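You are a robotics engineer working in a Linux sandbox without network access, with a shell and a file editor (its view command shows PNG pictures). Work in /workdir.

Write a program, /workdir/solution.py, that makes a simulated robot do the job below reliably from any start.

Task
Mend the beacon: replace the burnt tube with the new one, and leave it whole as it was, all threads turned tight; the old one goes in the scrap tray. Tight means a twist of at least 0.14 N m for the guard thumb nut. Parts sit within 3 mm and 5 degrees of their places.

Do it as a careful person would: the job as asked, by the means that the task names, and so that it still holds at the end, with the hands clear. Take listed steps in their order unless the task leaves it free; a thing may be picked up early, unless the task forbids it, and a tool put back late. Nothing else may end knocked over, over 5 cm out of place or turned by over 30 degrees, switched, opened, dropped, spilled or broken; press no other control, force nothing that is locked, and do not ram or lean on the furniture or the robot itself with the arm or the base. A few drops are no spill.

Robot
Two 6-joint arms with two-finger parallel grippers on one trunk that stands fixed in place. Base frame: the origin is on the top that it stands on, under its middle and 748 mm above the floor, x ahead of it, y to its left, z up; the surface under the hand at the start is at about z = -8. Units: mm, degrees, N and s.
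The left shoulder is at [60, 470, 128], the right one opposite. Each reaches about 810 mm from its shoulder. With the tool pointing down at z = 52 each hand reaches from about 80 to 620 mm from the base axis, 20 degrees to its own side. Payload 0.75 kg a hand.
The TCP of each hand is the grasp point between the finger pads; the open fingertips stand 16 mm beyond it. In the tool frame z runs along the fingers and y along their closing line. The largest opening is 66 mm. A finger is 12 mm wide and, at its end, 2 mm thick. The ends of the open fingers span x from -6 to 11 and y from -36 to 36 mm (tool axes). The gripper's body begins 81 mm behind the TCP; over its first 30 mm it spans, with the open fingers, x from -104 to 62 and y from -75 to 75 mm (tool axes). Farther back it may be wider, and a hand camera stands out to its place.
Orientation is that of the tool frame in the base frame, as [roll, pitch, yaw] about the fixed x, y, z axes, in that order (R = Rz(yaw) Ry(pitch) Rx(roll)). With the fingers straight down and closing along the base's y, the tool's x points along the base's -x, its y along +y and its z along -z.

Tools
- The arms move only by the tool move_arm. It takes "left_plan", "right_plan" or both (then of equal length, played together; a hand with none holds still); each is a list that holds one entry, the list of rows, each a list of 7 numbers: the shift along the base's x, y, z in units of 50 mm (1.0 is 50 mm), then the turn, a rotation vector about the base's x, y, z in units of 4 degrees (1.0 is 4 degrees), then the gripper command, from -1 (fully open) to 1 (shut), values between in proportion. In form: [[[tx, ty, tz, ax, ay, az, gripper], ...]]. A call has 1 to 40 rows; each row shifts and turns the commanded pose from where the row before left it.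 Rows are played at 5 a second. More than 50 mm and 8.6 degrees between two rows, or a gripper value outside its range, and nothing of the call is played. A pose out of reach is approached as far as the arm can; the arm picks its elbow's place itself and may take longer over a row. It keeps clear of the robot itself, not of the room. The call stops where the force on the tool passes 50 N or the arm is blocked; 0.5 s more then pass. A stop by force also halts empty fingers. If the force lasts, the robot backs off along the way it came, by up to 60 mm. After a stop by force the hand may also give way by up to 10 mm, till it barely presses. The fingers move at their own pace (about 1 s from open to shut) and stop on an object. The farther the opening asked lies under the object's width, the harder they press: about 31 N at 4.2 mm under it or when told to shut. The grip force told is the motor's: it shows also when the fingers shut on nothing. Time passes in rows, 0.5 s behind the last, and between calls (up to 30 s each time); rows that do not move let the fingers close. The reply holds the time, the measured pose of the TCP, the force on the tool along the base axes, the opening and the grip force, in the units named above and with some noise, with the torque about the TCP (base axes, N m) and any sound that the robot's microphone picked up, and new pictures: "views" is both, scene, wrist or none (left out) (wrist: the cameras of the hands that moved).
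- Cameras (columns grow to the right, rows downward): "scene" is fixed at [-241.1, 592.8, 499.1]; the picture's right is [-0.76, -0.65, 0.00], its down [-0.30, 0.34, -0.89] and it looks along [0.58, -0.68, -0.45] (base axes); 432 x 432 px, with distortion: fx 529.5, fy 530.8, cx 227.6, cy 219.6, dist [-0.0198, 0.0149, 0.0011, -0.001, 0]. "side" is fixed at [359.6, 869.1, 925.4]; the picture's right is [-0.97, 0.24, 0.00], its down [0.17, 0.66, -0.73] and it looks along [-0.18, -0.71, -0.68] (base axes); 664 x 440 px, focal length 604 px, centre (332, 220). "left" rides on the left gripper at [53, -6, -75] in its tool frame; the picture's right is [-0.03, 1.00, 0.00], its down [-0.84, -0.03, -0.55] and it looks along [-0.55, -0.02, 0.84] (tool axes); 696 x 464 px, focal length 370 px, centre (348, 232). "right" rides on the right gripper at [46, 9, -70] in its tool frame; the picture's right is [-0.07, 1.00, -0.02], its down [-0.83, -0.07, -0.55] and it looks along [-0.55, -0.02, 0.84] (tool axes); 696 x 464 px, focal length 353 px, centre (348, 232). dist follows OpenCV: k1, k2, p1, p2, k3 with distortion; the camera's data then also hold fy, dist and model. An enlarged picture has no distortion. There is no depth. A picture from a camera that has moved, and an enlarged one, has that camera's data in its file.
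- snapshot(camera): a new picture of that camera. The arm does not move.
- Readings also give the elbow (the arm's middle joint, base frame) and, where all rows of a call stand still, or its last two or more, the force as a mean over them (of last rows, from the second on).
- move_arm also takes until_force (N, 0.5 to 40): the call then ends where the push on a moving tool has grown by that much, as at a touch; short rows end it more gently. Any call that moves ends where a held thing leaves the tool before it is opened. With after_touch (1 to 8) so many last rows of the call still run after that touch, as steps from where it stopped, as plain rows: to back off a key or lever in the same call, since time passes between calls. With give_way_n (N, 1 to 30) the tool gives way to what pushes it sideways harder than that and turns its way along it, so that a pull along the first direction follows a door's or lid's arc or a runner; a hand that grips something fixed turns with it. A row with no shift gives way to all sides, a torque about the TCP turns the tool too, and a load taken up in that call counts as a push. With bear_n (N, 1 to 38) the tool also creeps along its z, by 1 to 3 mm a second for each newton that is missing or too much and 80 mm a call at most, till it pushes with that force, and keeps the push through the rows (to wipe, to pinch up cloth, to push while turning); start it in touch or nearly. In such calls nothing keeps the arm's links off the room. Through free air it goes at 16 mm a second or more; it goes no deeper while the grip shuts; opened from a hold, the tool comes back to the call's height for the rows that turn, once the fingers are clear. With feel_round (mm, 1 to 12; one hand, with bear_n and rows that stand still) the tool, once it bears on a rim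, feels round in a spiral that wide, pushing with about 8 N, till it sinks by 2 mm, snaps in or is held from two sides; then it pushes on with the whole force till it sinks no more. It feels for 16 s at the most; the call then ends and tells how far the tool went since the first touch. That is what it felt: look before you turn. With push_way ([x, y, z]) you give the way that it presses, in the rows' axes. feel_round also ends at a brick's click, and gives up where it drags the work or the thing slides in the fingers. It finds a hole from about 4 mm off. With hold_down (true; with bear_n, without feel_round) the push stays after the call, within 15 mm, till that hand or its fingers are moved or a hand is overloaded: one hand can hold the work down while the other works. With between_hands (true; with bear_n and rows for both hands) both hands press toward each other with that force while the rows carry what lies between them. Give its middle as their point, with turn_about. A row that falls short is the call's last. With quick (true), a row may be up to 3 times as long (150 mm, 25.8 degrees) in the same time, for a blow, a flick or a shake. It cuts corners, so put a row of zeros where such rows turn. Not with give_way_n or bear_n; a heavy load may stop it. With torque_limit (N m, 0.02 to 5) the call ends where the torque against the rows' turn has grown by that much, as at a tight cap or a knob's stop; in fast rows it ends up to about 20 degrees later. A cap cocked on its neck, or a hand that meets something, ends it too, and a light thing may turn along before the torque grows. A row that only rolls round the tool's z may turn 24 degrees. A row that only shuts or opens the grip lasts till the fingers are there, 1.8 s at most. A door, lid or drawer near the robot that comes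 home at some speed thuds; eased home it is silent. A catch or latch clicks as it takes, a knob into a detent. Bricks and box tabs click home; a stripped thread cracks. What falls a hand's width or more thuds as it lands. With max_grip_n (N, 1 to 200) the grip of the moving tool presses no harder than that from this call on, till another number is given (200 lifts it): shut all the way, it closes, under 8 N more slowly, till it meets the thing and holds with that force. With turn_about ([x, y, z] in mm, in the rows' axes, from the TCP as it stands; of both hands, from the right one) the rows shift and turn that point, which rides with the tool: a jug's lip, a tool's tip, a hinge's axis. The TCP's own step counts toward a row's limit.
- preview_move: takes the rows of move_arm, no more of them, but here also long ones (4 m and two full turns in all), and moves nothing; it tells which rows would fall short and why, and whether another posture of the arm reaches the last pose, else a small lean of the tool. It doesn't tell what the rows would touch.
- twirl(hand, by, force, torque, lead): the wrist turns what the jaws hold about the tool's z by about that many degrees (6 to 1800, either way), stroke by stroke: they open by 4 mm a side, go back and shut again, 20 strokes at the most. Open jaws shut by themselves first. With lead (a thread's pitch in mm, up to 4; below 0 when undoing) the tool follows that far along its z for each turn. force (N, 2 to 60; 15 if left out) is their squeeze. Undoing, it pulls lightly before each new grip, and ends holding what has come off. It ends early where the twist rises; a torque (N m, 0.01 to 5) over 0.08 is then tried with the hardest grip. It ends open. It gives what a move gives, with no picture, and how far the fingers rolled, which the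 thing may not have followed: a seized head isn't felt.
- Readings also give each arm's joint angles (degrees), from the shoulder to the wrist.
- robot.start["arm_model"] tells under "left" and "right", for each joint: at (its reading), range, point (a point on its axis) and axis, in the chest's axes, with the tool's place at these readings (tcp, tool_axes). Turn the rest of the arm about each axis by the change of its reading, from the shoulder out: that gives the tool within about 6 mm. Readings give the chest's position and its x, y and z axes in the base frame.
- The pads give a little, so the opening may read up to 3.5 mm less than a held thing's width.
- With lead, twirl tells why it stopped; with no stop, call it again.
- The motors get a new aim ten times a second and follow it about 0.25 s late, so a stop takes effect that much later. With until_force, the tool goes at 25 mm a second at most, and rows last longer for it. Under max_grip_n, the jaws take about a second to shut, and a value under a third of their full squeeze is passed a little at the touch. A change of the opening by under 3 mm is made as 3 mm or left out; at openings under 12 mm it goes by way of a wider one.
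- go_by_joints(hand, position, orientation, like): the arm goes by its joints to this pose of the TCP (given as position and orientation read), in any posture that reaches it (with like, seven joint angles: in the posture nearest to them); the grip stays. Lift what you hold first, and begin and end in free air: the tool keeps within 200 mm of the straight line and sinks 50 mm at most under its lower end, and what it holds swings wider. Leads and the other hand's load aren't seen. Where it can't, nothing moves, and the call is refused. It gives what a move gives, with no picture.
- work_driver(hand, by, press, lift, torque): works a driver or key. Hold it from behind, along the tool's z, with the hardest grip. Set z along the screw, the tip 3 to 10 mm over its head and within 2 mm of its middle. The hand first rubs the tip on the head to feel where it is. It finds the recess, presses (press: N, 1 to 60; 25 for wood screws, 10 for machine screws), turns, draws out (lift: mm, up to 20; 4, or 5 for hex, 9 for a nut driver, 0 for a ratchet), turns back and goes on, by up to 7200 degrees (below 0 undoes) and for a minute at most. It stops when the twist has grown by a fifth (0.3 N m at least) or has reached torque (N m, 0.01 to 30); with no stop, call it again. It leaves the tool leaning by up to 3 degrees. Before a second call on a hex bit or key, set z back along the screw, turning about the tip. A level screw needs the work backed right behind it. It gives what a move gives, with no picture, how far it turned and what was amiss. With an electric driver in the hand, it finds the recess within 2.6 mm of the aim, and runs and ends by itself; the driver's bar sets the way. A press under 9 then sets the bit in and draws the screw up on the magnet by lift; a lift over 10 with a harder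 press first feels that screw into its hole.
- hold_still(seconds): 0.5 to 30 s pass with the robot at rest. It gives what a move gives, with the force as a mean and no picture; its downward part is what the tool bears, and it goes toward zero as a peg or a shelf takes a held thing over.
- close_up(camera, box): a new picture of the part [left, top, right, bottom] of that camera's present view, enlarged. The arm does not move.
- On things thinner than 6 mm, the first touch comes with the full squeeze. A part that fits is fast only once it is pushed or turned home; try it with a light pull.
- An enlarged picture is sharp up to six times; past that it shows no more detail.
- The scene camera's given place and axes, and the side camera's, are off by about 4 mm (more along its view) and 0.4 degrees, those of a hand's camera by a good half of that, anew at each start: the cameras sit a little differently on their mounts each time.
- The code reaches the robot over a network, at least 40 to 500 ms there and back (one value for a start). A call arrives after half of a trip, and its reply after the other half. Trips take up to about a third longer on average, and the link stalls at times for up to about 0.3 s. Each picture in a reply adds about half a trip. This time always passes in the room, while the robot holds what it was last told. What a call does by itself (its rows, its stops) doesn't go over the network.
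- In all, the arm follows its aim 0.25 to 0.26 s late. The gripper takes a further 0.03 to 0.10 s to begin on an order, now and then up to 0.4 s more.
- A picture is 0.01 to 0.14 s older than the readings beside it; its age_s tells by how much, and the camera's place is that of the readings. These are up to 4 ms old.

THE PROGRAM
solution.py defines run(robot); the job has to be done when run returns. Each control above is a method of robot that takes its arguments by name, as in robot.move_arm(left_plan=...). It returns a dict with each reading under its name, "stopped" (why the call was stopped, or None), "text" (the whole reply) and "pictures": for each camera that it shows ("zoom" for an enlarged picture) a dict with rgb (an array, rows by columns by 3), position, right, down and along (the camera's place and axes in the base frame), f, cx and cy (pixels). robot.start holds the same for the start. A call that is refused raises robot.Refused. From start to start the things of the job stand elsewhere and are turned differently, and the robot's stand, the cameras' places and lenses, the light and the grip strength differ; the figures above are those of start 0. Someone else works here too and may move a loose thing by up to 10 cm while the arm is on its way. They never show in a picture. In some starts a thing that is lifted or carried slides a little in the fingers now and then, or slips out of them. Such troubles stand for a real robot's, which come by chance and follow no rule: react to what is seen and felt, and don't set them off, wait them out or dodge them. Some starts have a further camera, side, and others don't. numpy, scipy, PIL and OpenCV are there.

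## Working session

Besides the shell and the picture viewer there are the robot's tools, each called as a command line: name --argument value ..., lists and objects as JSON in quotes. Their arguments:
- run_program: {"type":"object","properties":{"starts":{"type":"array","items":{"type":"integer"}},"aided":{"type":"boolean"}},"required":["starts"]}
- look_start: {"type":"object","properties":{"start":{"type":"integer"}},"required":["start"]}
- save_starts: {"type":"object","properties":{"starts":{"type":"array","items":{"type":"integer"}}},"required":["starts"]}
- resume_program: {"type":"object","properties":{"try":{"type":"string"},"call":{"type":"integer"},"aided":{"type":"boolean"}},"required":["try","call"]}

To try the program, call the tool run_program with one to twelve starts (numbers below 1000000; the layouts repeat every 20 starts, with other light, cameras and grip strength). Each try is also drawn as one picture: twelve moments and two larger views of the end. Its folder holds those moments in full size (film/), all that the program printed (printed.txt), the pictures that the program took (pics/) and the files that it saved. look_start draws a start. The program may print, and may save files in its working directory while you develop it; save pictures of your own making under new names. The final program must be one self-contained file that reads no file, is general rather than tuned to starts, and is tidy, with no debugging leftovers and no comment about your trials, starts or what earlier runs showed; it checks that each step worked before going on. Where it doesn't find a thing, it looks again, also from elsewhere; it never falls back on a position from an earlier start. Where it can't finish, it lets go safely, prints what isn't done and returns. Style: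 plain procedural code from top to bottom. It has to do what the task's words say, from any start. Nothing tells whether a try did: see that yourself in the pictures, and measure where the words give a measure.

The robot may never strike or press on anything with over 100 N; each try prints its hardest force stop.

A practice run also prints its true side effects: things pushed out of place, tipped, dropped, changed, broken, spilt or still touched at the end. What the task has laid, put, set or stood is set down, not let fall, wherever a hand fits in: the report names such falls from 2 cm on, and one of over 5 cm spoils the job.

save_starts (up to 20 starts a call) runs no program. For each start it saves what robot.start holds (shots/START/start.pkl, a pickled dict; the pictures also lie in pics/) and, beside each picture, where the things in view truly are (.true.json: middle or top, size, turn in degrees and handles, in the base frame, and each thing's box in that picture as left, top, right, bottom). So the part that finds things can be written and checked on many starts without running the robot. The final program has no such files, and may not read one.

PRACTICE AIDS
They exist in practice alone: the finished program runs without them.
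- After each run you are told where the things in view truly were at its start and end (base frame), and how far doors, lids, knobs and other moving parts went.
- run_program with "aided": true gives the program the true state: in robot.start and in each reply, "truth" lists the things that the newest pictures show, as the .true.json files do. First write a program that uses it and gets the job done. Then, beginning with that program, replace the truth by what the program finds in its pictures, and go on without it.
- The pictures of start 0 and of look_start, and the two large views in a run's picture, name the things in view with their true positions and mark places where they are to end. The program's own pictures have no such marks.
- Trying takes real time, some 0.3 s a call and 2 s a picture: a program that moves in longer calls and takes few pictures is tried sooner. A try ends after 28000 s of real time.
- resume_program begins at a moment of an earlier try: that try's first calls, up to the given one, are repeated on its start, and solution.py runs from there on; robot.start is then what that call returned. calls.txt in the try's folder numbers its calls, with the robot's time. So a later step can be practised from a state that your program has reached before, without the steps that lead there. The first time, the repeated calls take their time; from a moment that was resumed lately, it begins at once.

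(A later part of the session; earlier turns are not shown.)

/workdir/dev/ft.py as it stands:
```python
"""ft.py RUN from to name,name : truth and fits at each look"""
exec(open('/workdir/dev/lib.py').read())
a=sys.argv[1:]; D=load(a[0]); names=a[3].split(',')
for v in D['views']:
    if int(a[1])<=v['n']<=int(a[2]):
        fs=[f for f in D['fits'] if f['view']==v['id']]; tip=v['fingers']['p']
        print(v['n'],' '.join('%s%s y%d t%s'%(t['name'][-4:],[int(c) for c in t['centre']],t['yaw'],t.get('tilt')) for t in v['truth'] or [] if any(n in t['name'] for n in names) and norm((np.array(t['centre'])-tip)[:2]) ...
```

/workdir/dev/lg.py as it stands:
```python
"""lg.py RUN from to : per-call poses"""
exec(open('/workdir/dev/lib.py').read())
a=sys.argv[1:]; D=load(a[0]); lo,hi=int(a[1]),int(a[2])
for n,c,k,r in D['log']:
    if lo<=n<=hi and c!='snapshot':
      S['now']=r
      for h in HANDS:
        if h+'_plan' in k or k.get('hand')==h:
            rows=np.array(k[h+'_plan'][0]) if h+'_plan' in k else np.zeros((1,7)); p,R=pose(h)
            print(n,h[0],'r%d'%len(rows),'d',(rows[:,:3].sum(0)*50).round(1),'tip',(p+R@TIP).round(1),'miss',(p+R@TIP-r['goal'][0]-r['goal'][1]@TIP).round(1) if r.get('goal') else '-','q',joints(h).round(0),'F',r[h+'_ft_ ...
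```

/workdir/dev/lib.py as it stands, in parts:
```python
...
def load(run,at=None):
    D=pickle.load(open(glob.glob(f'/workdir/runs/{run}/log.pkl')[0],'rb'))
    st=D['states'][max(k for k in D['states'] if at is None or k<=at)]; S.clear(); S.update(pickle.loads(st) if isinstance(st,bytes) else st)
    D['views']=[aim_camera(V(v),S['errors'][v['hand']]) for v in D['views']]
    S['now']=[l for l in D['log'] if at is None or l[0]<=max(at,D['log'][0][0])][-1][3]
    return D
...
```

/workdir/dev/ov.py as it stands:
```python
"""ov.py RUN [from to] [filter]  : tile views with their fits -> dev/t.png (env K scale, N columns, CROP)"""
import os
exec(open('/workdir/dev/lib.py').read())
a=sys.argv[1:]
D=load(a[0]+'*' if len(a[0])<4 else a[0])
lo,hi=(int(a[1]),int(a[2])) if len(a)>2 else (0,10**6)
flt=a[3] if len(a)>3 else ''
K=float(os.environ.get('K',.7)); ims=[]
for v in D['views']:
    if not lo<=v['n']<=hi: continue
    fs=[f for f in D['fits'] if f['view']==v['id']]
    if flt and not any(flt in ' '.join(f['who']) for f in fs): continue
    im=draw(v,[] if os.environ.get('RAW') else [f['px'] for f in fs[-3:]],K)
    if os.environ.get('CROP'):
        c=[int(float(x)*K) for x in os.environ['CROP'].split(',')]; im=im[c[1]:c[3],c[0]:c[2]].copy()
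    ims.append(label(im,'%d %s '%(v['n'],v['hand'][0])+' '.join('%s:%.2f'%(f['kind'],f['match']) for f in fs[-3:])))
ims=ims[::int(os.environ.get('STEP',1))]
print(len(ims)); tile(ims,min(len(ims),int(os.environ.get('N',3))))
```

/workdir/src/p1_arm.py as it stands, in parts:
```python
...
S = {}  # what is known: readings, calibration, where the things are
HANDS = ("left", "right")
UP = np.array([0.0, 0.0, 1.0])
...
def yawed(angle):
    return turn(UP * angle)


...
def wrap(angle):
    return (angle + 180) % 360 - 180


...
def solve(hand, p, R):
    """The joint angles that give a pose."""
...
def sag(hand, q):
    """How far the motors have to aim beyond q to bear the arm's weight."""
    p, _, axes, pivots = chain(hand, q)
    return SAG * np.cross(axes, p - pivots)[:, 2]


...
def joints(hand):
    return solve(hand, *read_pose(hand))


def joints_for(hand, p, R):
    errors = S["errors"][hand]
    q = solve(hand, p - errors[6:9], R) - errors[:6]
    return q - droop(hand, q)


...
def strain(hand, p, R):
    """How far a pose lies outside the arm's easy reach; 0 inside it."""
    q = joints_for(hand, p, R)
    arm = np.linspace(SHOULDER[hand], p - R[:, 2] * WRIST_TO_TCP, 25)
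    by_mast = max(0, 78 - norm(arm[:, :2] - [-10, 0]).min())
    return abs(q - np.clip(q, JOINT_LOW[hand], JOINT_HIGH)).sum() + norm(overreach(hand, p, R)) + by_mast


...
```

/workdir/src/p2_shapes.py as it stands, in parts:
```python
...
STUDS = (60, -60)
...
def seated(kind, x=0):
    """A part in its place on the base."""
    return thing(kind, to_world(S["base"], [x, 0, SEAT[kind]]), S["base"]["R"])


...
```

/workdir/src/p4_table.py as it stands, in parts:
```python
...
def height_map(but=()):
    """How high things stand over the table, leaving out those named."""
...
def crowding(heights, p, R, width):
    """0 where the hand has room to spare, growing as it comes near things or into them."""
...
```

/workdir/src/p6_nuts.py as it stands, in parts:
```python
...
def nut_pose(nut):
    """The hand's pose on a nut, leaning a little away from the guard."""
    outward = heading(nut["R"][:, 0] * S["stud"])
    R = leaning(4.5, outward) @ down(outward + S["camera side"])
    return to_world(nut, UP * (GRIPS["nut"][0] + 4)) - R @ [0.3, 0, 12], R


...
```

View /workdir/dev/t.png

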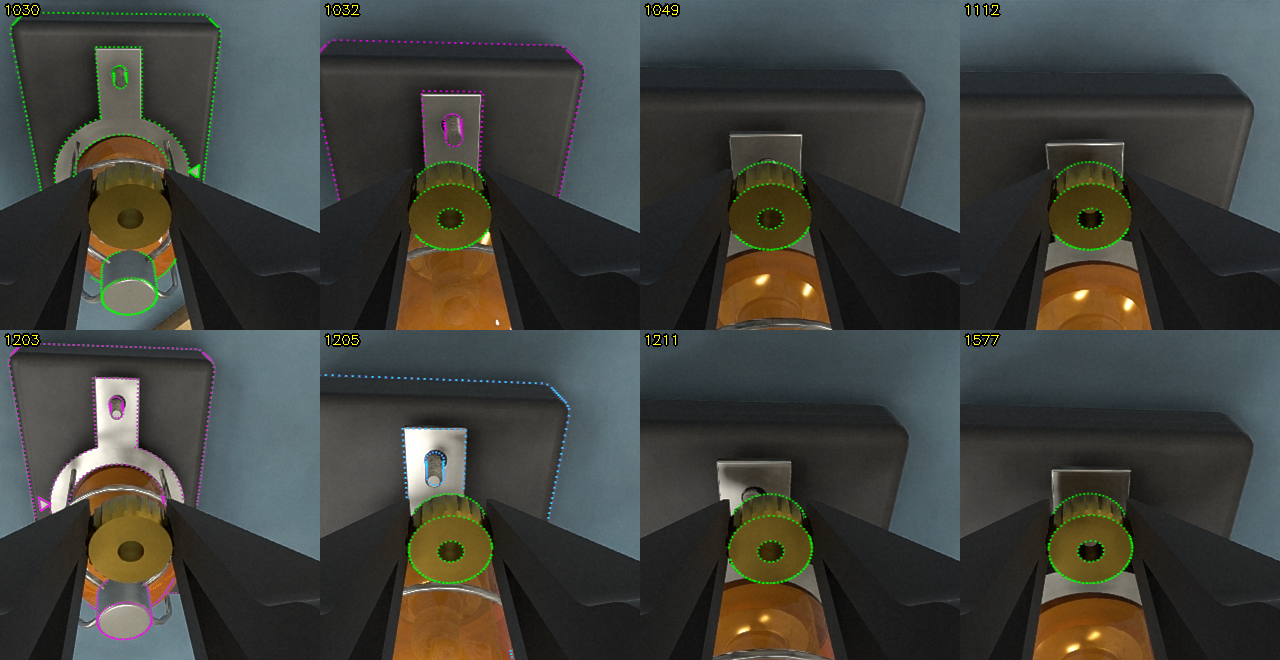

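```bash
cd /workdir; python dev/lg.py 030_start5 1196 1232 x | cut -c1-215; cat dev/jl.py
```

```text
1196 l r1 d [  1.4  -0.8 -10.6] tip [283.5 190.2   2.9] miss [ 1.2 -2.1  0.3] q [-48.  23. 106. -10.  47.  84.] F [0.5, -0.3, 2.1] T -0.01 w 29.3 0.1  [-0.2 -0.4 -0.5  0.3  0.5  0.5  0.3  0.6 -0.3  0.5  0.7  1. ]
1197 l r1 d [-0.1  1.8 -5.3] tip [282.4 191.   -2.7] miss [ 0.2 -1.3 -0.6] q [-48.  24. 106. -10.  46.  84.] F [0.1, -0.9, 2.2] T 0.04 w 29.3 0.1  [-0.2 -0.5 -0.4  0.4  0.5  0.5  0.3  0.4 -0.1  0.6  0.7  1. ]
1198 l r1 d [ 1.6 -1.  -2.6] tip [284.4 191.1  -6.6] miss [ 2.2 -1.2 -1.2] q [-48.  24. 106. -10.  45.  84.] F [0.2, 0.6, 2.5] T -0.03 w 29.3 0.1  [-0.2 -0.4 -0.5  0.5  0.5  0.4  0.3  0.5 -0.4  0.7  0.7  0.9]
1199 l r2 d [0. 0. 0.] tip [284.5 190.9  -6.9] miss - q [-48.  24. 107. -10.  45.  84.] F [0.8, 0.5, 0.6] T -0.01 w 19.8 17.8  [-0.2 -0.5 -0.5  0.4  0.5  0.5  0.3  0.3 -0.3  0.5  0.7  1. ]
1200 l r3 d [ 2.  -3.  31.6] tip [283.4 192.5  14.8] miss [-1.1  1.6 -3.3] q [-48.  21. 106. -10.  49.  83.] F [-0.1, 0.3, -5.1] T -0.01 w 19.8 17.4  [-0.2 -0.5 -0.5  0.4  0.5  0.5  0.3  0.3 -0.3  0.5  0.7  1. ]
1201 l r5 d [ -5.    0.4 108.1] tip [285.  191.8 120.6] miss [ 1.6 -0.7  0.3] q [-47.  12.  96.  -9.  68.  81.] F [0.4, 0.3, -4.1] T -0.05 w 19.8 17.6  [-0.2 -0.6 -1.1  0.4  0.5  0.5  0.3  0.2 -0.5  0.5  0.7  1. ]
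1202 l r5 d [ 34.6 -85.5  16.2] tip [320.7 104.8 142.1] miss [ 0.7 -1.3  2.8] q [-51.  28.  70.  -9.  78.  83.] F [-3.6, 5.5, -2.4] T 0.1 w 19.8 17.3  [-0.3 -0.4 -1.3  0.4  0.5  0.5  0.3  0.3 -0.5  0.5  0.7  1. ]
1204 l r5 d [  3.6   1.5 -71.4] tip [322.4 103.   76.4] miss [ 2.3 -2.1 -1.2] q [-51.  32.  77.  -9.  68.  84.] F [-0.2, 0.1, 1.8] T 0.05 w 19.8 17.7  [-0.2 -0.2 -1.3  0.4  0.5  0.5  0.3  0.9 -0.5  0.5  0.7  1. ]
1206 l r2 d [  0.5   0.1 -17. ] tip [322.6 102.6  59.2] miss [ 2.  -2.9 -0.4] q [-51.  33.  78.  -9.  66.  84.] F [0.2, -0.4, 2.3] T 0.05 w 19.8 17.8  [-0.2 -0.2 -1.2  0.2  0.5  0.5  0.3  0.7 -0.4  0.4  0.7  1. ]
1207 l r1 d [-0.9  1.2  3.8] tip [320.4 105.5  51.1] miss [-0.2  0.  -5.5] q [-51.  33.  79.  -9.  64.  84.] F [4.4, -6.0, -1.7] T 0.04 w 19.8 17.2  [-0.2 -0.4 -1.1  0.2  0.5  0.5  0.3  0.4 -0.   0.4  0.7  1. ]
1208 l r1 d [  1.8  -1.7 -10.7] tip [322.6 102.8  49.5] miss [ 2.  -2.7  0.9] q [-51.  33.  80.  -9.  63.  84.] F [1.0, -1.0, 0.9] T 0.03 w 19.8 17.6  [-0.2 -0.8 -1.3  0.3  0.5  0.5  0.3  0.3 -0.5  0.5  0.7  1. ]
1209 l r1 d [-0.5  0.8 -3.1] tip [322.7 102.7  49.2] miss [ 2.1 -2.8  2.2] q [-51.  33.  80.  -9.  63.  84.] F [0.3, -0.7, 4.7] T -0.04 w 19.8 17.7  [-0.2 -0.7 -1.3  0.3  0.5  0.5  0.3  0.4 -0.5  0.6  0.7  1. ]
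1210 l r1 d [-0.8  1.1 -2.5] tip [322.7 102.8  49.2] miss [ 2.1 -2.7  2.5] q [-51.  33.  80.  -9.  63.  84.] F [-0.3, 1.2, 8.4] T -0.02 w 19.8 17.3  [-0.2 -0.6 -1.2  0.3  0.5  0.5  0.3  0.6 -0.3  0.6  0.7  1. ]
1212 l r2 d [ 4.  -6.4 12.7] tip [323.1 102.4  49.4] miss - q [-51.  33.  80.  -9.  62.  84.] F [-1.4, 2.8, 1.1] T -0.07 w 19.8 17.4  [-0.2 -0.8 -1.3  0.3  0.5  0.5  0.3  0.3 -0.5  0.5  0.7  1. ]
1213 l r2 d [-3.9  0.9 34. ] tip [322.9 103.5  76.9] miss [ 2.1 -1.8 -0.3] q [-51.  31.  77.  -8.  67.  83.] F [0.4, 0.4, -3.9] T -0.03 w 19.8 17.6  [-0.2 -0.8 -1.3  0.3  0.5  0.5  0.3  0.3 -0.5  0.5  0.7  1. ]
1215 l r2 d [ -3.3   0.  -30.7] tip [321.3 101.1  61.7] miss [ 1.3 -3.2  3.1] q [-52.  32.  79.  -9.  64.  84.] F [0.9, -0.6, 1.7] T 0.04 w 19.8 17.5  [-0.4 -0.8 -1.2  0.4  0.5  0.5  0.2  0.2 -0.5  0.7  0.7  1. ]
1216 l r1 d [ 3.  -1.1  0.4] tip [322.6 102.8  58.4] miss [ 2.6 -1.5 -0.9] q [-52.  33.  78.  -8.  65.  84.] F [-3.7, 5.2, -0.8] T -0.09 w 19.8 17.5  [-0.3 -0.6 -1.3  0.4  0.5  0.5  0.3  0.7 -0.5  0.7  0.7  1. ]
1217 l r1 d [-3.9  1.9 -6. ] tip [321.3 101.1  57.1] miss [ 1.3 -3.1  1.2] q [-52.  33.  78.  -8.  65.  83.] F [0.0, -0.7, 2.4] T 0.07 w 19.8 17.3  [-0.4 -0.7 -1.2  0.4  0.5  0.5  0.2  0.5 -0.5  0.6  0.7  1. ]
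1218 l r1 d [ 0.4  2.9 -2.8] tip [320.3 104.8  52.7] miss [ 0.3  0.6 -1.9] q [-52.  33.  79.  -8.  65.  84.] F [0.7, -0.8, 1.6] T 0.06 w 19.8 17.4  [-0.2 -0.8 -1.   0.1  0.5  0.5  0.3  0.4 -0.   0.5  0.7  1. ]
1219 l r1 d [ 1.1 -3.3 -1.7] tip [321.2 101.5  52.1] miss [ 1.2 -2.8  1. ] q [-52.  33.  79.  -8.  64.  83.] F [1.0, -0.4, 2.0] T 0.01 w 19.8 18.2  [-0.2 -0.7 -1.2  0.1  0.5  0.5  0.3  0.5 -0.5  0.5  0.7  1. ]
1220 l r1 d [ 0.2  2.6 -1.3] tip [321.  102.   51.3] miss [ 1.  -2.2  0.1] q [-52.  33.  79.  -8.  64.  84.] F [-0.2, -0.2, 1.2] T 0.11 w 19.8 16.9  [-0.2 -0.7 -1.1  0.2  0.5  0.5  0.3  0.5 -0.3  0.5  0.7  1. ]
1221 l r2 d [ 3.4 -3.6 21.9] tip [322.5 103.   57. ] miss [ 2.5 -1.2 -1.7] q [-52.  33.  78.  -7.  65.  84.] F [2.0, -1.4, -2.6] T -0.04 w 19.8 17.1  [-0.2 -0.7 -1.1  0.3  0.5  0.5  0.3  0.6 -0.3  0.7  0.7  1. ]
1222 l r2 d [ -4.4   2.7 -17.8] tip [320.4 102.5  54.8] miss [ 0.3 -1.7  0.3] q [-52.  33.  79.  -8.  65.  84.] F [0.1, 0.2, 2.3] T -0.02 w 19.8 17.2  [-0.2 -1.  -1.   0.1  0.5  0.5  0.3  0.4 -0.3  0.4  0.7  1. ]
1223 l r1 d [ 1.3  0.3 -2.6] tip [320.3 102.1  51.5] miss [ 0.3 -2.1 -0.8] q [-52.  34.  79.  -8.  64.  84.] F [0.5, -0.6, 2.6] T 0.02 w 19.8 17.7  [-0.2 -0.9 -1.1  0.3  0.5  0.5  0.3  0.6 -0.4  0.5  0.7  1. ]
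1224 l r2 d [ 3.2 -2.6 22.2] tip [322.5 103.1  59.4] miss [ 2.4 -1.1  0.8] q [-52.  33.  78.  -8.  65.  84.] F [1.7, -2.0, -3.7] T -0.07 w 19.8 17.5  [-0.2 -1.  -1.1  0.4  0.5  0.5  0.3  0.4 -0.3  0.7  0.7  1. ]
1225 l r2 d [ -3.9   2.5 -16.9] tip [321.6 101.9  57.2] miss [ 1.5 -2.3  0.3] q [-52.  33.  78.  -8.  65.  84.] F [-0.4, 0.0, 1.0] T 0.01 w 19.8 17.2  [-0.2 -0.8 -1.2  0.3  0.5  0.5  0.3  0.5 -0.4  0.5  0.7  1. ]
1226 l r1 d [-0.3  1.5 -2.7] tip [320.5 103.4  54.8] miss [ 0.4 -0.8  0.1] q [-52.  33.  79.  -8.  65.  84.] F [0.5, 0.2, 2.0] T -0.02 w 19.8 18.1  [-0.2 -0.9 -1.   0.4  0.5  0.5  0.3  0.3 -0.1  0.5  0.7  1. ]
1227 l r1 d [ 1.7 -1.6 -2.4] tip [321.7 102.2  51.7] miss [ 1.7 -2.1 -0.5] q [-52.  34.  79.  -8.  64.  84.] F [0.0, 0.1, 2.1] T 0.05 w 19.8 17.4  [-0.2 -0.8 -1.2  0.3  0.5  0.5  0.3  0.5 -0.4  0.5  0.7  1. ]
1228 l r2 d [ 2.  -2.9 21.4] tip [321.8 102.7  58. ] miss [ 1.7 -1.5 -0.7] q [-52.  33.  78.  -8.  65.  84.] F [0.6, -0.7, -4.0] T -0.06 w 19.8 17.3  [-0.2 -0.9 -1.1  0.4  0.5  0.5  0.3  0.3 -0.1  0.5  0.7  1. ]
1229 l r2 d [ -3.8   3.9 -17.4] tip [320.2 102.7  55.9] miss [ 0.1 -1.5  0.4] q [-52.  33.  78.  -8.  65.  84.] F [1.1, 0.2, 1.8] T 0.01 w 19.8 17.5  [-0.2 -1.  -1.   0.3  0.5  0.5  0.3  0.2 -0.1  0.4  0.7  1. ]
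1230 l r1 d [ 1.5 -0.4 -2.5] tip [320.5 102.7  53.1] miss [ 0.5 -1.6 -0.3] q [-52.  33.  79.  -8.  65.  84.] F [0.3, 1.4, 2.0] T -0.01 w 19.8 16.9  [-0.2 -1.  -1.1  0.5  0.5  0.5  0.3  0.3 -0.2  0.6  0.7  1. ]
1231 l r1 d [ 0.   0.6 -2. ] tip [321.8 103.4  51.8] miss [ 1.7 -0.8  0.6] q [-52.  33.  79.  -8.  64.  84.] F [0.7, 0.1, 1.5] T 0.07 w 19.8 17.8  [-0.2 -1.  -1.1  0.5  0.5  0.5  0.3  0.3 -0.3  0.7  0.7  1. ]
1232 l r1 d [-0.3 -1.1 -0.5] tip [320.8 102.9  50.3] miss [ 0.8 -1.4 -0.9] q [-52.  34.  79.  -8.  64.  84.] F [-1.8, 1.4, 1.3] T 0.01 w 19.8 17.8  [-0.2 -0.9 -1.1  0.4  0.5  0.5  0.3  0.5 -0.4  0.4  0.7  1. ]
exec(open('/workdir/dev/lib.py').read())
a=sys.argv[1:]; D=load(a[0]); lo,hi=int(a[1]),int(a[2]); h=a[3]; q0=None
for n,c,k,r in D['log']:
    if lo<=n<=hi and h+'_plan' in k:
        S['now']=r; q=joints(h); st=D['states'][n]; aq=solve(h,*st['aim'][h])
        if q0 is not None: print(n,'daim',(aq-a0).round(2),'dq',(q-q0).round(2),'lead',(aq-q-sag(h,q)).round(2),'b4',st['play'][h][:,3].round(2))
        q0,a0=q,aq
```

```bash
cd /workdir; python dev/lg.py 030_start0 597 646 | cut -c1-150 | sed 's/q \[[^]]*\]//'; python dev/ft.py 030_start0 594 650 new; K=.45 N=4 python dev/ov.py 030_start0 594 646
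```

```text
597 l r3 d [ -6.9  55.3 -19.1] tip [ 92.2 166.8 101.8] miss [1.1 0.7 2.4]  F [1.2, -4.7, 0.4] T -0.08 w 66.0 0.0  
599 l r10 d [ -7.5 -77.1  -2.4] tip [81.  93.3 99.3] miss [-0.4  0.6 -0.1]  F [-0.3, 6.1, -0.9] T -0.05 w 66.0 0.0  
601 l r11 d [ 16.2 -13.7   0.5] tip [93.5 74.6 99.7] miss [4.6 1.6 0.3]  F [-1.3, 5.2, -0.5] T -0.09 w 66.0 0.1
603 l r27 d [73.1 48.6  1.2] tip [172.  122.7  98.2] miss [ 2.4  0.4 -1.2]  F [1.0, -6.1, -0.7] T 0.02 w 66.0 0.0  
605 l r2 d [0. 0. 0.] tip [171.9 122.7  98.1] miss -  F [1.5, -5.9, -0.2] T 0.02 w 36.9 0.1  
606 l r9 d [-74.9 -39.6 -32.6] tip [99.3 90.6 68.3] miss [ 1.   2.5 -0.1]  F [0.4, 4.8, -0.1] T -0.03 w 36.9 0.1  
608 l r1 d [ 1.7 -2.2  0.3] tip [100.8  88.   67.9] miss [ 1.8 -0.2 -0.4]  F [0.6, 5.0, -0.4] T -0.09 w 36.9 0.0  
609 l r1 d [-0.7  2.1  0.2] tip [100.6  88.9  68. ] miss [1.5 0.7 0.1]  F [-0.2, 3.0, -1.0] T -0.08 w 36.9 0.0  
610 l r1 d [ 0.3 -2.   0.3] tip [100.9  87.6  68. ] miss [ 1.8 -0.6 -0. ]  F [0.2, 1.5, -0.2] T 0.0 w 36.9 0.1  
611 l r2 d [ -0.1   2.1 -16. ] tip [100.5  86.5  57.5] miss [ 1.4 -1.7  1.5]  F [-0.3, -0.7, 3.2] T 0.04 w 36.9 0.0  
612 l r1 d [  0.1   1.6 -12.1] tip [100.6  87.7  46. ] miss [ 1.5 -0.5  0.6]  F [0.0, -1.1, 2.4] T -0.07 w 36.9 0.0  
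613 l r1 d [ -0.    0.5 -12.1] tip [100.6  87.8  33.9] miss [ 1.5 -0.4 -0.2]  F [0.7, -0.8, 2.5] T -0.04 w 36.9 0.0  
614 l r1 d [  0.1   0.4 -12.1] tip [99.7 88.1 22.3] miss [ 0.6 -0.1  0.5]  F [0.3, -0.9, 2.1] T -0.05 w 36.9 0.1  
615 l r1 d [ 3.4  0.4 -8.4] tip [97.8 88.4 13. ] miss [-1.3  0.2 -0.9]  F [0.1, -0.9, 1.5] T 0.04 w 36.9 0.0  
616 l r1 d [ 3.4 -0.  -5.1] tip [101.8  88.3   7.6] miss [ 2.7  0.1 -0.4]  F [0.0, -1.0, 2.5] T -0.01 w 36.9 0.0  
617 l r1 d [-1.3 -0.1 -1.6] tip [101.7  88.7   6.3] miss [2.6 0.5 0.4]  F [-0.4, -1.1, 1.5] T -0.02 w 36.9 0.0  
618 l r2 d [0. 0. 0.] tip [101.5  88.6   5.9] miss -  F [0.3, -1.2, 6.3] T 0.02 w 29.8 16.8  
619 l r2 d [ 0.2 -1.4  3.5] tip [102.4  88.2   5.9] miss -  F [-1.8, -1.0, 1.7] T 0.11 w 29.8 16.3  
620 l r2 d [0. 0. 0.] tip [103.4  88.5   6.3] miss -  F [-1.5, -2.4, 1.0] T 0.1 w 36.6 0.0  
621 l r3 d [ 1.4 -1.4 16. ] tip [104.2  91.9  13.9] miss [ 0.8  3.4 -4.3]  F [-0.7, 1.3, -3.2] T 0.02 w 36.6 0.0  
622 l r4 d [ 1.  -0.8 65. ] tip [104.6  91.2  78.5] miss [1.3 2.7 0.5]  F [-0.1, 0.0, -3.7] T -0.07 w 36.6 0.0  
623 l r2 d [0. 0. 0.] tip [104.7  91.2  78.6] miss -  F [-0.8, -0.7, -2.1] T -0.04 w 65.7 0.1  
624 l r4 d [-6.1 23.7 37.9] tip [ 98.6 112.4 116.5] miss [ 2.8 -0.9 -0.5]  F [0.1, -0.4, -4.6] T -0.07 w 65.7 0.1  
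626 l r2 d [0. 0. 0.] tip [ 99.2 111.2 118.1] miss -  F [-0.2, -3.4, -1.2] T -0.03 w 36.6 0.1  
627 l r5 d [  0.5   0.4 102.9] tip [100.1 107.7 217.7] miss [ 1.  -3.5  3.7]  F [-0.2, -0.4, -2.5] T 0.04 w 36.6 0.0 
628 l r17 d [ -5.9  -0.8 -13.5] tip [104.1  93.1 222.6] miss [ 0.8 -0.3  0.8]  F [-1.1, -4.7, 2.3] T 0.08 w 36.
629 l r7 d [   4.7   -3.6 -175.9] tip [105.5  88.9  59.3] miss [ 2.2 -4.5  9.4]  F [-1.9, 0.5, 13.8] T 0.09 w 3
631 l r2 d [-5.8 -3.  14.1] tip [104.3  94.   57.9] miss [ 0.3  0.5 -1.4]  F [1.5, 0.2, -2.4] T -0.09 w 36.6 0.
632 l r1 d [ 0.3  0.8 -7.8] tip [104.5  93.1  57.7] miss [ 0.4 -0.4 -0.2]  F [1.0, 6.6, 3.9] T 0.04 w 36.9 1.3 
633 l r1 d [-0.7 -1.   3.3] tip [102.4  88.9  58.2] miss [-1.6 -4.7  0.5]  F [-1.1, -4.0, 2.9] T -0.01 w 36.9 0
634 l r2 d [  2.2   4.6 -17.9] tip [102.7  85.6  58.5] miss [-1.4 -7.9 12.3]  F [-1.4, 1.3, 23.7] T 0.11 w 36.9
635 l r1 d [-0.7 -3.2  2.9] tip [103.8  85.6  58.4] miss [-0.2 -7.9 11.9]  F [0.0, 4.8, 21.4] T -0.13 w 37.2 2.
636 l r1 d [1.7 1.6 5.9] tip [104.1  86.9  57.9] miss [ 0.  -6.6  4.5]  F [0.7, -2.2, 11.0] T 0.01 w 36.6 0.1  
637 l r1 d [-0.1  2.5 -2.2] tip [104.1  87.2  57.7] miss [ 0.  -6.3  4.8]  F [-0.7, -3.2, 11.8] T 0.07 w 36.6 0
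638 l r3 d [ 0.2 -8.8  9.5] tip [101.9  85.7  55.7] miss -  F [-1.0, -0.8, -1.1] T 0.11 w 36.6 0.2  
639 l r2 d [0. 0. 0.] tip [101.9  85.8  55.7] miss -  F [-1.3, -1.4, -0.6] T 0.12 w 36.6 0.0  
640 l r3 d [-2.6 -3.  15.3] tip [100.5  85.4  66.4] miss [-1.4 -0.3 -1.4]  F [-0.3, -0.4, -3.3] T -0.05 w 36.6 
641 l r1 d [-1.4  0.7 -8.6] tip [99.5 84.8 64.2] miss [-2.5 -1.  -1.6]  F [1.1, 2.9, 1.5] T 0.04 w 36.6 0.0  
642 l r2 d [0. 0. 0.] tip [100.9  85.9  63. ] miss -  F [0.1, 0.8, -1.0] T -0.06 w 65.7 0.0  
643 l r7 d [  0.7   3.4 164.1] tip [ 99.7  83.4 219.6] miss [-1.2 -2.5 -2.1]  F [-1.2, 1.0, -4.2] T -0.01 w 65.
644 l r21 d [ 0.4 23.3 -1.9] tip [ 92.7 123.9 211.4] miss [ 1.1  0.2 -2.6]  F [-0.3, 3.7, -2.8] T -0.05 w 65.7 0.1  
645 l r5 d [   1.2   -3.  -118. ] tip [ 93.9 119.1 100.2] miss [ 2.3 -4.5 -2.1]  F [-0.5, -1.1, 2.3] T -0.08 w 65.7 0
596  | tube[99.2, 88.2, 0.4] y-61.3 t0.2 m0.77
598  | tube[99.1, 87.9, -0.0] y-61.3 t0.2 m0.82
600  | tube[99.5, 88.4, 0.3] y-61.3 t0.2 m0.85
602  | tube[99.6, 88.9, 0.6] y-61.3 t0.1 m0.85
604  | tube[98.3, 88.1, 0.1] y-61.3 t0.2 m0.72
607  | tube[99.1, 88.2, 0.6] y131.6 t0.2 m0.85
625  | tube[96.7, 96.4, 0.0] y131.6 t0.2 m0.39 tube[110.9, 89.4, 9.9] y-28.1 t103.4 m0.88
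630  | tube[111.7, 89.5, 10.2] y-27.7 t103.8 m0.82
646  | tube[110.5, 89.9, 10.6] y-28.3 t102.9 m0.70
9
```

View /workdir/dev/t.png

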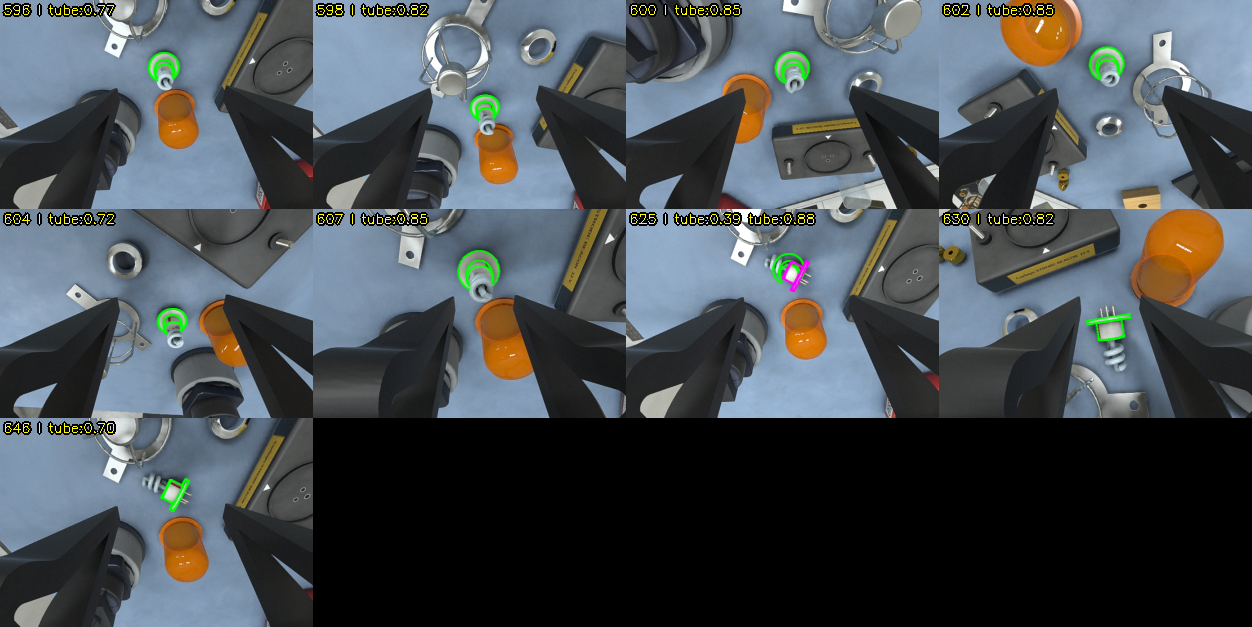

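```bash
cd /workdir; sed -i "s/'b4',st\['play'\]\[h\]\[:,3\].round(2)/'b1',st['play'][h][:,0].round(2),'b4',st['play'][h][:,3].round(2)/" dev/jl.py; python dev/jl.py 030_start0 605 617 left | sed 's/  */ /g'; echo; python dev/jl.py 030_start5 1032 1048 left | sed 's/  */ /g'
```

```text
606 daim [-11.82 7.24 -2.98 -1.04 -3.61 -72.67] dq [-11.55 6.46 -2.52 -0.05 -2.68 -72.76] lead [-0.69 0.82 -0.65 -1.06 0.19 -8.5 ] b1 [-0.69 -0.22] b4 [-0.74 -0.5 ]
608 daim [ 0. -0.03 -0.01 0.48 -0.66 -0.54] dq [ 0.03 0.24 -0.26 0.33 -0.39 -0.21] lead [-0.72 0.56 -0.39 -0.91 -0.08 -8.83] b1 [-0.69 -0.22] b4 [-0.74 -0.5 ]
609 daim [ 0.03 -0.03 -0. -0.22 0.63 0.06] dq [-0.01 0.04 -0.08 -0.01 0.35 -0.51] lead [-0.68 0.49 -0.32 -1.12 0.2 -8.26] b1 [-0.69 -0.22] b4 [-0.74 -0.5 ]
610 daim [ 0. -0.04 -0. 0.03 -0.56 -0.02] dq [ 0.02 0.02 -0.03 0.01 -0.31 -0.08] lead [-0.69 0.43 -0.29 -1.1 -0.05 -8.2 ] b1 [-0.69 -0.22] b4 [-0.74 -0.5 ]
611 daim [ 0.01 1.4 1.36 -0.03 -1.94 0.01] dq [-0.02 0.88 0.98 -0.11 -2.14 0.15] lead [-0.67 0.96 0.08 -1.02 0.15 -8.35] b1 [-0.69 -0.22] b4 [-0.74 -0.5 ]
612 daim [ 0. 1.08 1.04 0.05 -1.65 -0.06] dq [ 0.02 1.15 0.81 0.04 -1.45 -0.08] lead [-0.69 0.89 0.3 -1.01 -0.04 -8.33] b1 [-0.69 -0.22] b4 [-0.74 -0.5 ]
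613 daim [ 0.01 1.14 0.96 -0.03 -1.94 0.02] dq [ 0.02 1.14 1. -0.02 -2.14 0.05] lead [-0.71 0.89 0.25 -1.03 0.15 -8.36] b1 [-0.69 -0.22] b4 [-0.74 -0.5 ]
614 daim [ 0.02 1.22 0.87 -0.02 -1.97 0. ] dq [-0.14 1.41 0.46 0.04 -1.37 -0.24] lead [-0.55 0.7 0.65 -1.08 -0.45 -8.12] b1 [-0.69 -0.22] b4 [-0.74 -0.5 ]
615 daim [ 0.75 0.61 0.99 -0.61 -2.06 0.61] dq [ 0. 0.62 1.18 -0.57 -2.3 0.05] lead [ 0.19 0.68 0.46 -1.12 -0.21 -7.56] b1 [-0.52 0.19] b4 [-0.74 -0.5 ]
616 daim [ 0. 0.55 0.31 1.18 -0.97 -0.96] dq [ 0.1 0.59 0.35 1.09 -1.09 -0.53] lead [ 0.1 0.64 0.42 -1.04 -0.1 -7.99] b1 [-0.56 0.1 ] b4 [-0.74 -0.5 ]
617 daim [ 0. 0.18 0.1 -0.45 -0.26 0.22] dq [-0.02 0.13 0.1 0.03 -0.13 -0.14] lead [ 0.12 0.69 0.42 -1.53 -0.23 -7.63] b1 [-0.56 0.1 ] b4 [-0.74 -0.5 ]

1034 daim [-0. 0.15 0.03 -0.12 -0.04 0.18] dq [-0.02 0.08 0.14 -0.18 -0.08 0.44] lead [ 0.57 0.26 1.37 -0.38 -0.73 0.3 ] b1 [0.15 0.57] b4 [-0.38 -0.27]
1035 daim [-0. 0.15 0.15 0.23 -0.22 -0.83] dq [-0. 0.39 -0.02 -0.03 -0.06 -0.19] lead [ 0.57 0.02 1.54 -0.13 -0.9 -0.34] b1 [0.15 0.57] b4 [-0.33 -0.13]
1036 daim [-0.52 -1.42 1.09 0.41 -1.44 -0.35] dq [-0.05 0.09 0.91 0.4 -1.38 -0.37] lead [ 0.1 -1.49 1.71 -0.12 -0.96 -0.33] b1 [0.1 0.55] b4 [-0.33 -0.12]
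1037 daim [ 0. -0.46 -1.94 -0.36 1.85 0.78] dq [ 0.02 -0.57 -0.93 0. 1.51 0.01] lead [ 0.09 -1.37 0.71 -0.48 -0.62 0.43] b1 [0.1 0.55] b4 [-0.48 -0.18]
1038 daim [ 0.01 1.34 0.81 -0.18 -0.32 0.19] dq [-0.02 0.11 0.05 -0.29 -0.28 0.06] lead [ 0.12 -0.15 1.46 -0.37 -0.65 0.56] b1 [0.1 0.55] b4 [-0.37 -0.14]
1039 daim [ 0. 0.15 0.06 0.38 -0.03 0.09] dq [-0.03 0.01 0.1 0.19 -0.03 0.22] lead [ 0.15 -0.01 1.42 -0.19 -0.64 0.43] b1 [0.1 0.55] b4 [-0.39 -0.19]
1040 daim [ 0.01 0.15 0.09 0.03 -0.13 -0.88] dq [ 0.04 0.06 0.22 -0.03 0.04 0.05] lead [ 0.11 0.09 1.29 -0.13 -0.81 -0.5 ] b1 [0.1 0.55] b4 [-0.37 -0.13]
1041 daim [ 0. 0.15 0.22 -0.27 -0.42 -0.19] dq [-0.02 0.09 0.01 -0.06 -0.46 -0.3 ] lead [ 0.13 0.15 1.5 -0.34 -0.77 -0.39] b1 [0.1 0.55] b4 [-0.34 -0.12]
1042 daim [ 0. 0.16 0.01 0.29 -0.05 0.84] dq [ 0.02 0.21 0.18 -0.03 -0.08 0.04] lead [ 0.11 0.09 1.33 -0.02 -0.75 0.42] b1 [0.1 0.55] b4 [-0.3 -0.02]
1043 daim [ 0. 0.16 0.17 0.05 -0.32 0.05] dq [-0.05 0.13 -0.07 0.04 -0.15 -0.06] lead [ 0.17 0.12 1.57 -0.01 -0.92 0.53] b1 [0.1 0.55] b4 [-0.3 -0.01]
1044 daim [-0.09 -1.84 0.85 0.2 -1.03 -0.56] dq [-0.02 -0.24 0.83 0.27 -0.92 0. ] lead [ 0.09 -1.48 1.59 -0.08 -1.03 -0.03] b1 [0.09 0.54] b4 [-0.33 -0.08]
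1045 daim [ 0. 1.67 -0.09 -0.32 0. -0.36] dq [ 0.04 -0. 0.23 -0.11 -0.49 -0.03] lead [ 0.05 0.2 1.26 -0.3 -0.54 -0.36] b1 [0.09 0.54] b4 [-0.3 -0.07]
1046 daim [ 0.04 0.16 0.23 -0.06 -0.14 0.28] dq [ 0. 0.2 0.18 -0.03 -0.07 0.01] lead [ 0.09 0.15 1.31 -0.33 -0.61 -0.09] b1 [0.09 0.54] b4 [-0.33 -0.08]
1047 daim [-0. 0.16 0.17 -0.02 -0.39 -0.25] dq [-0.04 0.03 -0.04 0.1 0.04 -0.07] lead [ 0.13 0.28 1.52 -0.45 -1.05 -0.28] b1 [0.13 0.56] b4 [-0.45 -0.13]
1048 daim [ 0. 0.16 -0.04 -0.04 -0.09 -0.1 ] dq [ 0.04 -0.03 0.05 -0.1 -0.06 -0.03] lead [ 0.09 0.48 1.44 -0.39 -1.07 -0.34] b1 [0.09 0.54] b4 [-0.33 -0.08]
```

```bash
cd /workdir; python - <<'EOF'
exec(open('/workdir/dev/lib.py').read())
for s in (0,5,3):
    D=load('030_start%d'%s); last={h:0 for h in HANDS}; k=0
    for n,c,a,r in D['log']:
        for h in HANDS:
            if h+'_plan' in a and n in D['states']:
                S['now']=r; q=joints(h); st=D['states'][n]; lead=wrap(solve(h,*st['aim'][h])-q-sag(h,q))
                big=abs(lead[5])>3
                if (big!=last[h] or r['stopped'] or 'out of reach' in r['text']) and k<14: k+=1; print(s,n,h,len(a[h+'_plan'][0]),lead.round(1),q.round(0),r['stopped'], r['text'][:150] if 'out of reach' in r['text'] else '')
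                last[h]=big
EOF
```

```text
0 98 left 16 [-0.3  0.9  1.4  1.  -0.6 -9.8] [ -67.   44.   65.   -1.   75. -175.] None 
5 1169 left 36 [ 0.2 -0.5  0.8 -0.2 -0.4 -0.1] [ -69.   41.   69.    0.   69. -121.] stopped in row 21 (left hand): the torque grew by the amount asked; the commanded pose is now the measured one 
5 1176 left 16 [ 0.2 -0.7  0.9 -0.1 -0.4  0.4] [ -69.   42.   68.   -0.   69. -122.] stopped in row 8 (left hand): the torque grew by the amount asked; the commanded pose is now the measured one 
5 1183 left 16 [ 0.2 -0.7  0.9 -0.  -0.6  0.6] [ -69.   42.   68.   -0.   69. -124.] stopped in row 8 (left hand): the torque grew by the amount asked; the commanded pose is now the measured one 
5 1658 left 36 [ 0.1 -0.1 -0.6  0.2  0.6  0.8] [-50.  42.  68. -10.  68. 121.] stopped in row 33 (left hand): the torque grew by the amount asked; the commanded pose is now the measured one 
5 1665 left 16 [ 0.1 -0.1 -0.6  0.2  0.6  0.7] [-50.  43.  67.  -8.  69. 107.] stopped in row 11 (left hand): the torque grew by the amount asked; the commanded pose is now the measured one 
5 1672 left 16 [ 0.1 -0.1 -0.6  0.3  0.6  0.8] [-50.  42.  67.  -8.  69.  85.] stopped in row 3 (left hand): the torque grew by the amount asked; the commanded pose is now the measured one 
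3 162 right 36 [ 0.1  0.5 -0.7 -0.1  0.2  0.8] [ 65.  34.  80.   1.  62. -35.] stopped in row 15 (right hand): the torque grew by the amount asked; the commanded pose is now the measured one 
3 185 right 36 [-0.1  0.3 -0.7 -0.4  0.3 -0.2] [ 65.  35.  79.   1.  61. -45.] stopped in row 33 (right hand): the torque grew by the amount asked; the commanded pose is now the measured one 
```

```bash
cd /workdir; head -12 runs/030_start0/say.txt | cut -c1-150; python dev/lg.py 030_start0 86 112 | cut -c1-150;  python - <<'EOF'
exec(open('/workdir/dev/lib.py').read())
D=load('030_start0')
for n,c,a,r in D['log']:
    if n in(98,): print(r['text'][:400])
import pickle
st=pickle.load(open('/workdir/shots/0/start.pkl','rb')); print([j['range'] for j in st['arm_model']['left']['joints']] if 'joints' in st['arm_model']['left'] else st['arm_model']['left'].keys())
EOF
```

```text
[0 0s] MARK look_round()
[52 112s]   plan_pull() -> {..}
[52 112s]   look_round() -> None
[52 112s] MARK stand_tube()
[54 130s]   find(left new tube) -> <tube [136.  221.6   9.2] yaw 174.0 tilt 102.4 m 0.96>
[82 176s]   find(left new tube) -> <tube [99.3 88.3  0.7] yaw -61.3 tilt 0.1 m 0.78>
[82 176s]   stand_tube() -> <tube [99.3 88.3  0.7] yaw -61.3 tilt 0.1 m 0.78>
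[82 176s]   choose_stance(60) -> left
[82 176s] MARK take_off(left first nut 60)
[85 185s]   sight_on_beacon(left nut 60) -> <nut [250.2  28.   30.9] yaw -82.6 tilt 0.0 m 0.78>
[100 210s]   wrench(left -1 0.60) -> False
[181 432s]   lift_nut(left first nut <nut [239.9  34.   35.8] yaw -93.2 tilt 0.0 m 0.72>) -> True
86 l r3 d [ -6.5  -9.8 -35.1] tip [252.6  17.5  95. ] miss [ 1.   0.2 -1.3] q [ -67.   43.   55.   -1.   86. -164.] F [1.5, -2.3, 2.4] T 0.03 w 29.1 0
87 l r3 d [ -0.9   7.6 -38.7] tip [250.4  25.5  56.4] miss [-0.1  0.1  0.1] q [ -67.   43.   63.   -1.   79. -164.] F [1.1, -1.8, 2.1] T -0.04 w 29.1 
89 l r1 d [ 0.4  0.3 -6.5] tip [251.   26.1  51.7] miss [0.2 0.2 2.3] q [ -67.   43.   64.   -0.   78. -165.] F [1.1, -2.0, 2.1] T -0.05 w 29.1 0.0  
90 l r1 d [-0.8 -0.5 -7. ] tip [250.5  25.6  45.9] miss [-0.3 -0.4  1.2] q [ -67.   43.   64.   -1.   76. -165.] F [0.2, -0.9, 2.1] T 0.0 w 29.1 0.1  
91 l r1 d [ 0.6  0.5 -7. ] tip [251.2  25.4  38.6] miss [ 0.4 -0.6 -0.3] q [ -67.   44.   65.   -0.   76. -164.] F [0.3, -0.4, 2.3] T 0.03 w 29.1 0.2 
92 l r1 d [-0.4  0.1 -1.3] tip [250.9  25.5  37.1] miss [ 0.1 -0.5  0.3] q [ -67.   44.   65.   -0.   75. -165.] F [0.4, -0.9, 1.5] T -0.07 w 29.1 0.0
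94 l r4 d [0.  1.3 0. ] tip [249.   27.2  34.8] miss [-0.4  0.9 -2.3] q [ -67.   44.   65.   -0.   76. -145.] F [1.0, -0.8, 1.5] T 0.06 w 29.1 0.1  
95 l r1 d [ 2.6 -1.2  3.4] tip [248.6  27.6  34.8] miss - q [ -67.   44.   65.   -0.   76. -145.] F [-1.7, 1.9, -0.1] T 0.02 w 29.1 0.1  
96 l r2 d [0. 0. 0.] tip [249.6  27.7  34.8] miss - q [ -67.   44.   65.   -0.   75. -145.] F [-0.6, 0.2, 1.3] T 0.0 w 18.6 30.7  
97 l r4 d [ -1.5   4.7 -11.6] tip [249.6  27.6  34.7] miss - q [ -67.   44.   65.   -0.   75. -145.] F [2.0, -4.7, 11.9] T 0.02 w 18.6 31.0  
98 l r16 d [0. 0. 0.] tip [249.8  27.4  34.3] miss - q [ -67.   44.   65.   -1.   75. -175.] F [-2.3, 2.5, 7.1] T -0.04 w 18.6 31.3  
99 l r4 d [ 0.7 -4.6 11.2] tip [249.7  27.5  34.1] miss - q [ -67.   44.   65.   -2.   75. -166.] F [-3.3, 4.0, -0.5] T 0.1 w 18.6 30.9  
100 l r2 d [0. 0. 0.] tip [249.6  29.1  34.4] miss - q [ -67.   44.   65.   -2.   76. -166.] F [-2.6, 3.0, -0.1] T 0.02 w 28.5 0.1  
102 l r5 d [-2.  -0.7  0.7] tip [244.3  26.4  35. ] miss [-4.3 -0.2  0.6] q [ -67.   44.   65.   -2.   76. -136.] F [-2.7, 1.4, -0.2] T 0.23 w 28.5 0.
103 l r1 d [1.9 0.5 0.5] tip [244.6  26.5  35. ] miss [-4.  -0.1  0. ] q [ -67.   44.   65.   -1.   76. -136.] F [-3.0, -0.4, -0.3] T 0.11 w 28.5 0.0 
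104 l r1 d [ 0.6 -0.1  0.4] tip [244.7  26.5  35. ] miss [-3.9 -0.1  0. ] q [ -67.   44.   65.   -1.   76. -136.] F [-3.0, 0.4, 0.0] T 0.09 w 28.5 0.0
105 l r2 d [-1.6  0.1 -1.2] tip [242.5  26.1  35.6] miss - q [ -67.   44.   64.   -2.   77. -128.] F [-4.0, 4.3, -0.2] T 0.27 w 29.1 1.3  
106 l r36 d [0. 0. 0.] tip [248.8  30.7  34. ] miss - q [ -67.   44.   65.   -1.   76. -128.] F [-2.4, 4.9, 0.1] T 0.06 w 29.4 0.1  
108 l r2 d [ 1.3  6.6 -0.7] tip [251.8  31.7  32.3] miss [ 2.8 -1.  -1.7] q [ -66.   44.   66.   -1.   75. -133.] F [5.2, -10.7, 0.8] T -0.05 w 28.8 0
109 l r1 d [-2.8 -1.8  9.3] tip [251.7  32.6  35.4] miss [ 2.7 -0.1 -1.3] q [ -67.   43.   66.   -0.   75. -133.] F [5.2, -10.3, -1.7] T -0.04 w 28.8 
110 l r1 d [-1.8 -1.2  2. ] tip [251.2  33.9  36.1] miss [2.2 1.2 0.7] q [ -67.   43.   67.   -0.   75. -134.] F [3.6, -6.5, -2.6] T -0.03 w 29.1 0.1 
111 l r3 d [ 5.9  1.3 -2.3] tip [248.6  34.7  37.8] miss - q [ -67.   43.   66.   -0.   76. -125.] F [-1.8, 3.4, -2.3] T 0.08 w 29.4 0.1  
112 l r36 d [0. 0. 0.] tip [251.3  34.9  41. ] miss - q [ -66.   42.   66.   -0.   76. -125.] F [-1.8, 4.1, -1.2] T 0.01 w 29.1 0.1  
t: 206.3
left_position: [244.6, 27.1, 50.9]
left_orientation: [178.5, 4.5, -71.4]
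left_ft_force: [-2.3, 2.5, 7.1]
left_ft_torque: [0.01, -0.26, -0.04]
left_width: 18.6
left_grasp_force: 31.3
left_joint angles: [66.9, 32.7, 0.0, 76.4, 1.2, 75.4, 175.2]
left_elbow: [143.1, 274.9, 348.0]
right_position: [305.7, -331.9, 337.5]
right_orientation: [-179.4, -3.0, -177.8]
right_ft_force: [-0.2, 0.9, -3.3]
dict_keys(['at', 'range', 'point', 'axis', 'slides', 'tcp', 'tool_axes'])
```

```bash
cd /workdir; python - <<'EOF'
exec(open('/workdir/dev/lib.py').read())
D=load('030_start0',82)
for n,c,a,r in D['log']:
    if n in(98,): print(r['text'][-420:]); print(r.keys())
import pickle
st=pickle.load(open('/workdir/shots/0/start.pkl','rb')); print(st['arm_model']['left']['range'])
for s in range(6):
  D=load('030_start%d'%s,82); heights=height_map(but=['base'])
  for x in STUDS:
    out=[]
    for side in (0,180):
        S.update({"stud": x, "camera side": side})
        p, R = nut_pose(seated("nut", x))
        poses = [(p + UP * 50, R), (p, R @ yawed(30)), (p, R @ yawed(-30))]
        for hand in HANDS: out.append('%s%d q6 %d s%.0f c%.0f'%(hand[0],side,joints_for(hand,p,R)[5],sum(strain(hand,*a) for a in poses),sum(crowding(heights,*a,30) for a in poses)))
    print(s,x,out)
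EOF
```

```text
right_orientation: [-179.4, -3.0, -177.8]
right_ft_force: [-0.2, 0.9, -3.3]
right_ft_torque: [-0.03, -0.08, -0.12]
right_width: 66.0
right_grasp_force: 0.1
right_joint angles: [28.8, -9.3, 0.0, 79.1, 0.8, 113.1, 26.8]
right_elbow: [69.2, -465.0, 433.9]
left joints allow a turn about the tool's z of: [350.0, 0.0]
chest position: [-0.3, -0.1, 127.9]
chest axes: [[1.0, 0.0, 0.0001], [0.0, 1.0, 0.0], [-0.0001, 0.0, 1.0]]
dict_keys(['stopped', 'text', 't', 'left_position', 'left_orientation', 'left_ft_force', 'left_ft_torque', 'left_width', 'left_grasp_force', 'left_joint angles', 'left_elbow', 'right_position', 'right_orientation', 'right_ft_force', 'right_ft_torque', 'right_width', 'right_grasp_force', 'right_joint angles', 'right_elbow', 'chest position', 'chest axes', 'truth', "left joints allow a turn about the tool's z of", "right joints allow a turn about the tool's z of", 'taken', 'left_mean force', 'right_mean force', 'lead', 'goal'])
[[-175.0, 175.0], [-104.0, 70.0], [0.0, 0.0], [2.0, 178.0], [-175.0, 175.0], [-105.0, 126.0], [-175.0, 175.0]]
0 60 ['l0 q6 -164 s0 c0', 'r0 q6 -33 s0 c0', 'l180 q6 15 s0 c0', 'r180 q6 146 s10 c0']
0 -60 ['l0 q6 23 s0 c0', 'r0 q6 153 s304 c0', 'l180 q6 -156 s6 c0', 'r180 q6 -26 s296 c0']
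1 60 ['l0 q6 168 s141 c0', 'r0 q6 -61 s0 c0', 'l180 q6 -11 s142 c0', 'r180 q6 118 s0 c0']
1 -60 ['l0 q6 -15 s0 c0', 'r0 q6 135 s0 c0', 'l180 q6 164 s0 c0', 'r180 q6 -44 s0 c0']
2 60 ['l0 q6 -159 s3 c0', 'r0 q6 -5 s178 c0', 'l180 q6 20 s0 c0', 'r180 q6 174 s184 c0']
2 -60 ['l0 q6 36 s0 c0', 'r0 q6 175 s621 c0', 'l180 q6 -143 s6 c7', 'r180 q6 -4 s615 c7']
3 60 ['l0 q6 -173 s20 c0', 'r0 q6 -41 s0 c0', 'l180 q6 6 s15 c0', 'r180 q6 138 s1 c0']
3 -60 ['l0 q6 9 s0 c0', 'r0 q6 149 s29 c0', 'l180 q6 -170 s3 c0', 'r180 q6 -30 s16 c0']
4 60 ['l0 q6 149 s12 c0', 'r0 q6 -74 s229 c0', 'l180 q6 -30 s0 c0', 'r180 q6 105 s228 c0']
4 -60 ['l0 q6 -54 s0 c0', 'r0 q6 115 s391 c0', 'l180 q6 125 s0 c0', 'r180 q6 -63 s392 c0']
5 60 ['l0 q6 -127 s0 c0', 'r0 q6 21 s0 c0', 'l180 q6 52 s0 c0', 'r180 q6 -158 s4 c0']
5 -60 ['l0 q6 73 s0 c0', 'r0 q6 -164 s244 c0', 'l180 q6 -106 s0 c0', 'r180 q6 15 s246 c0']
```

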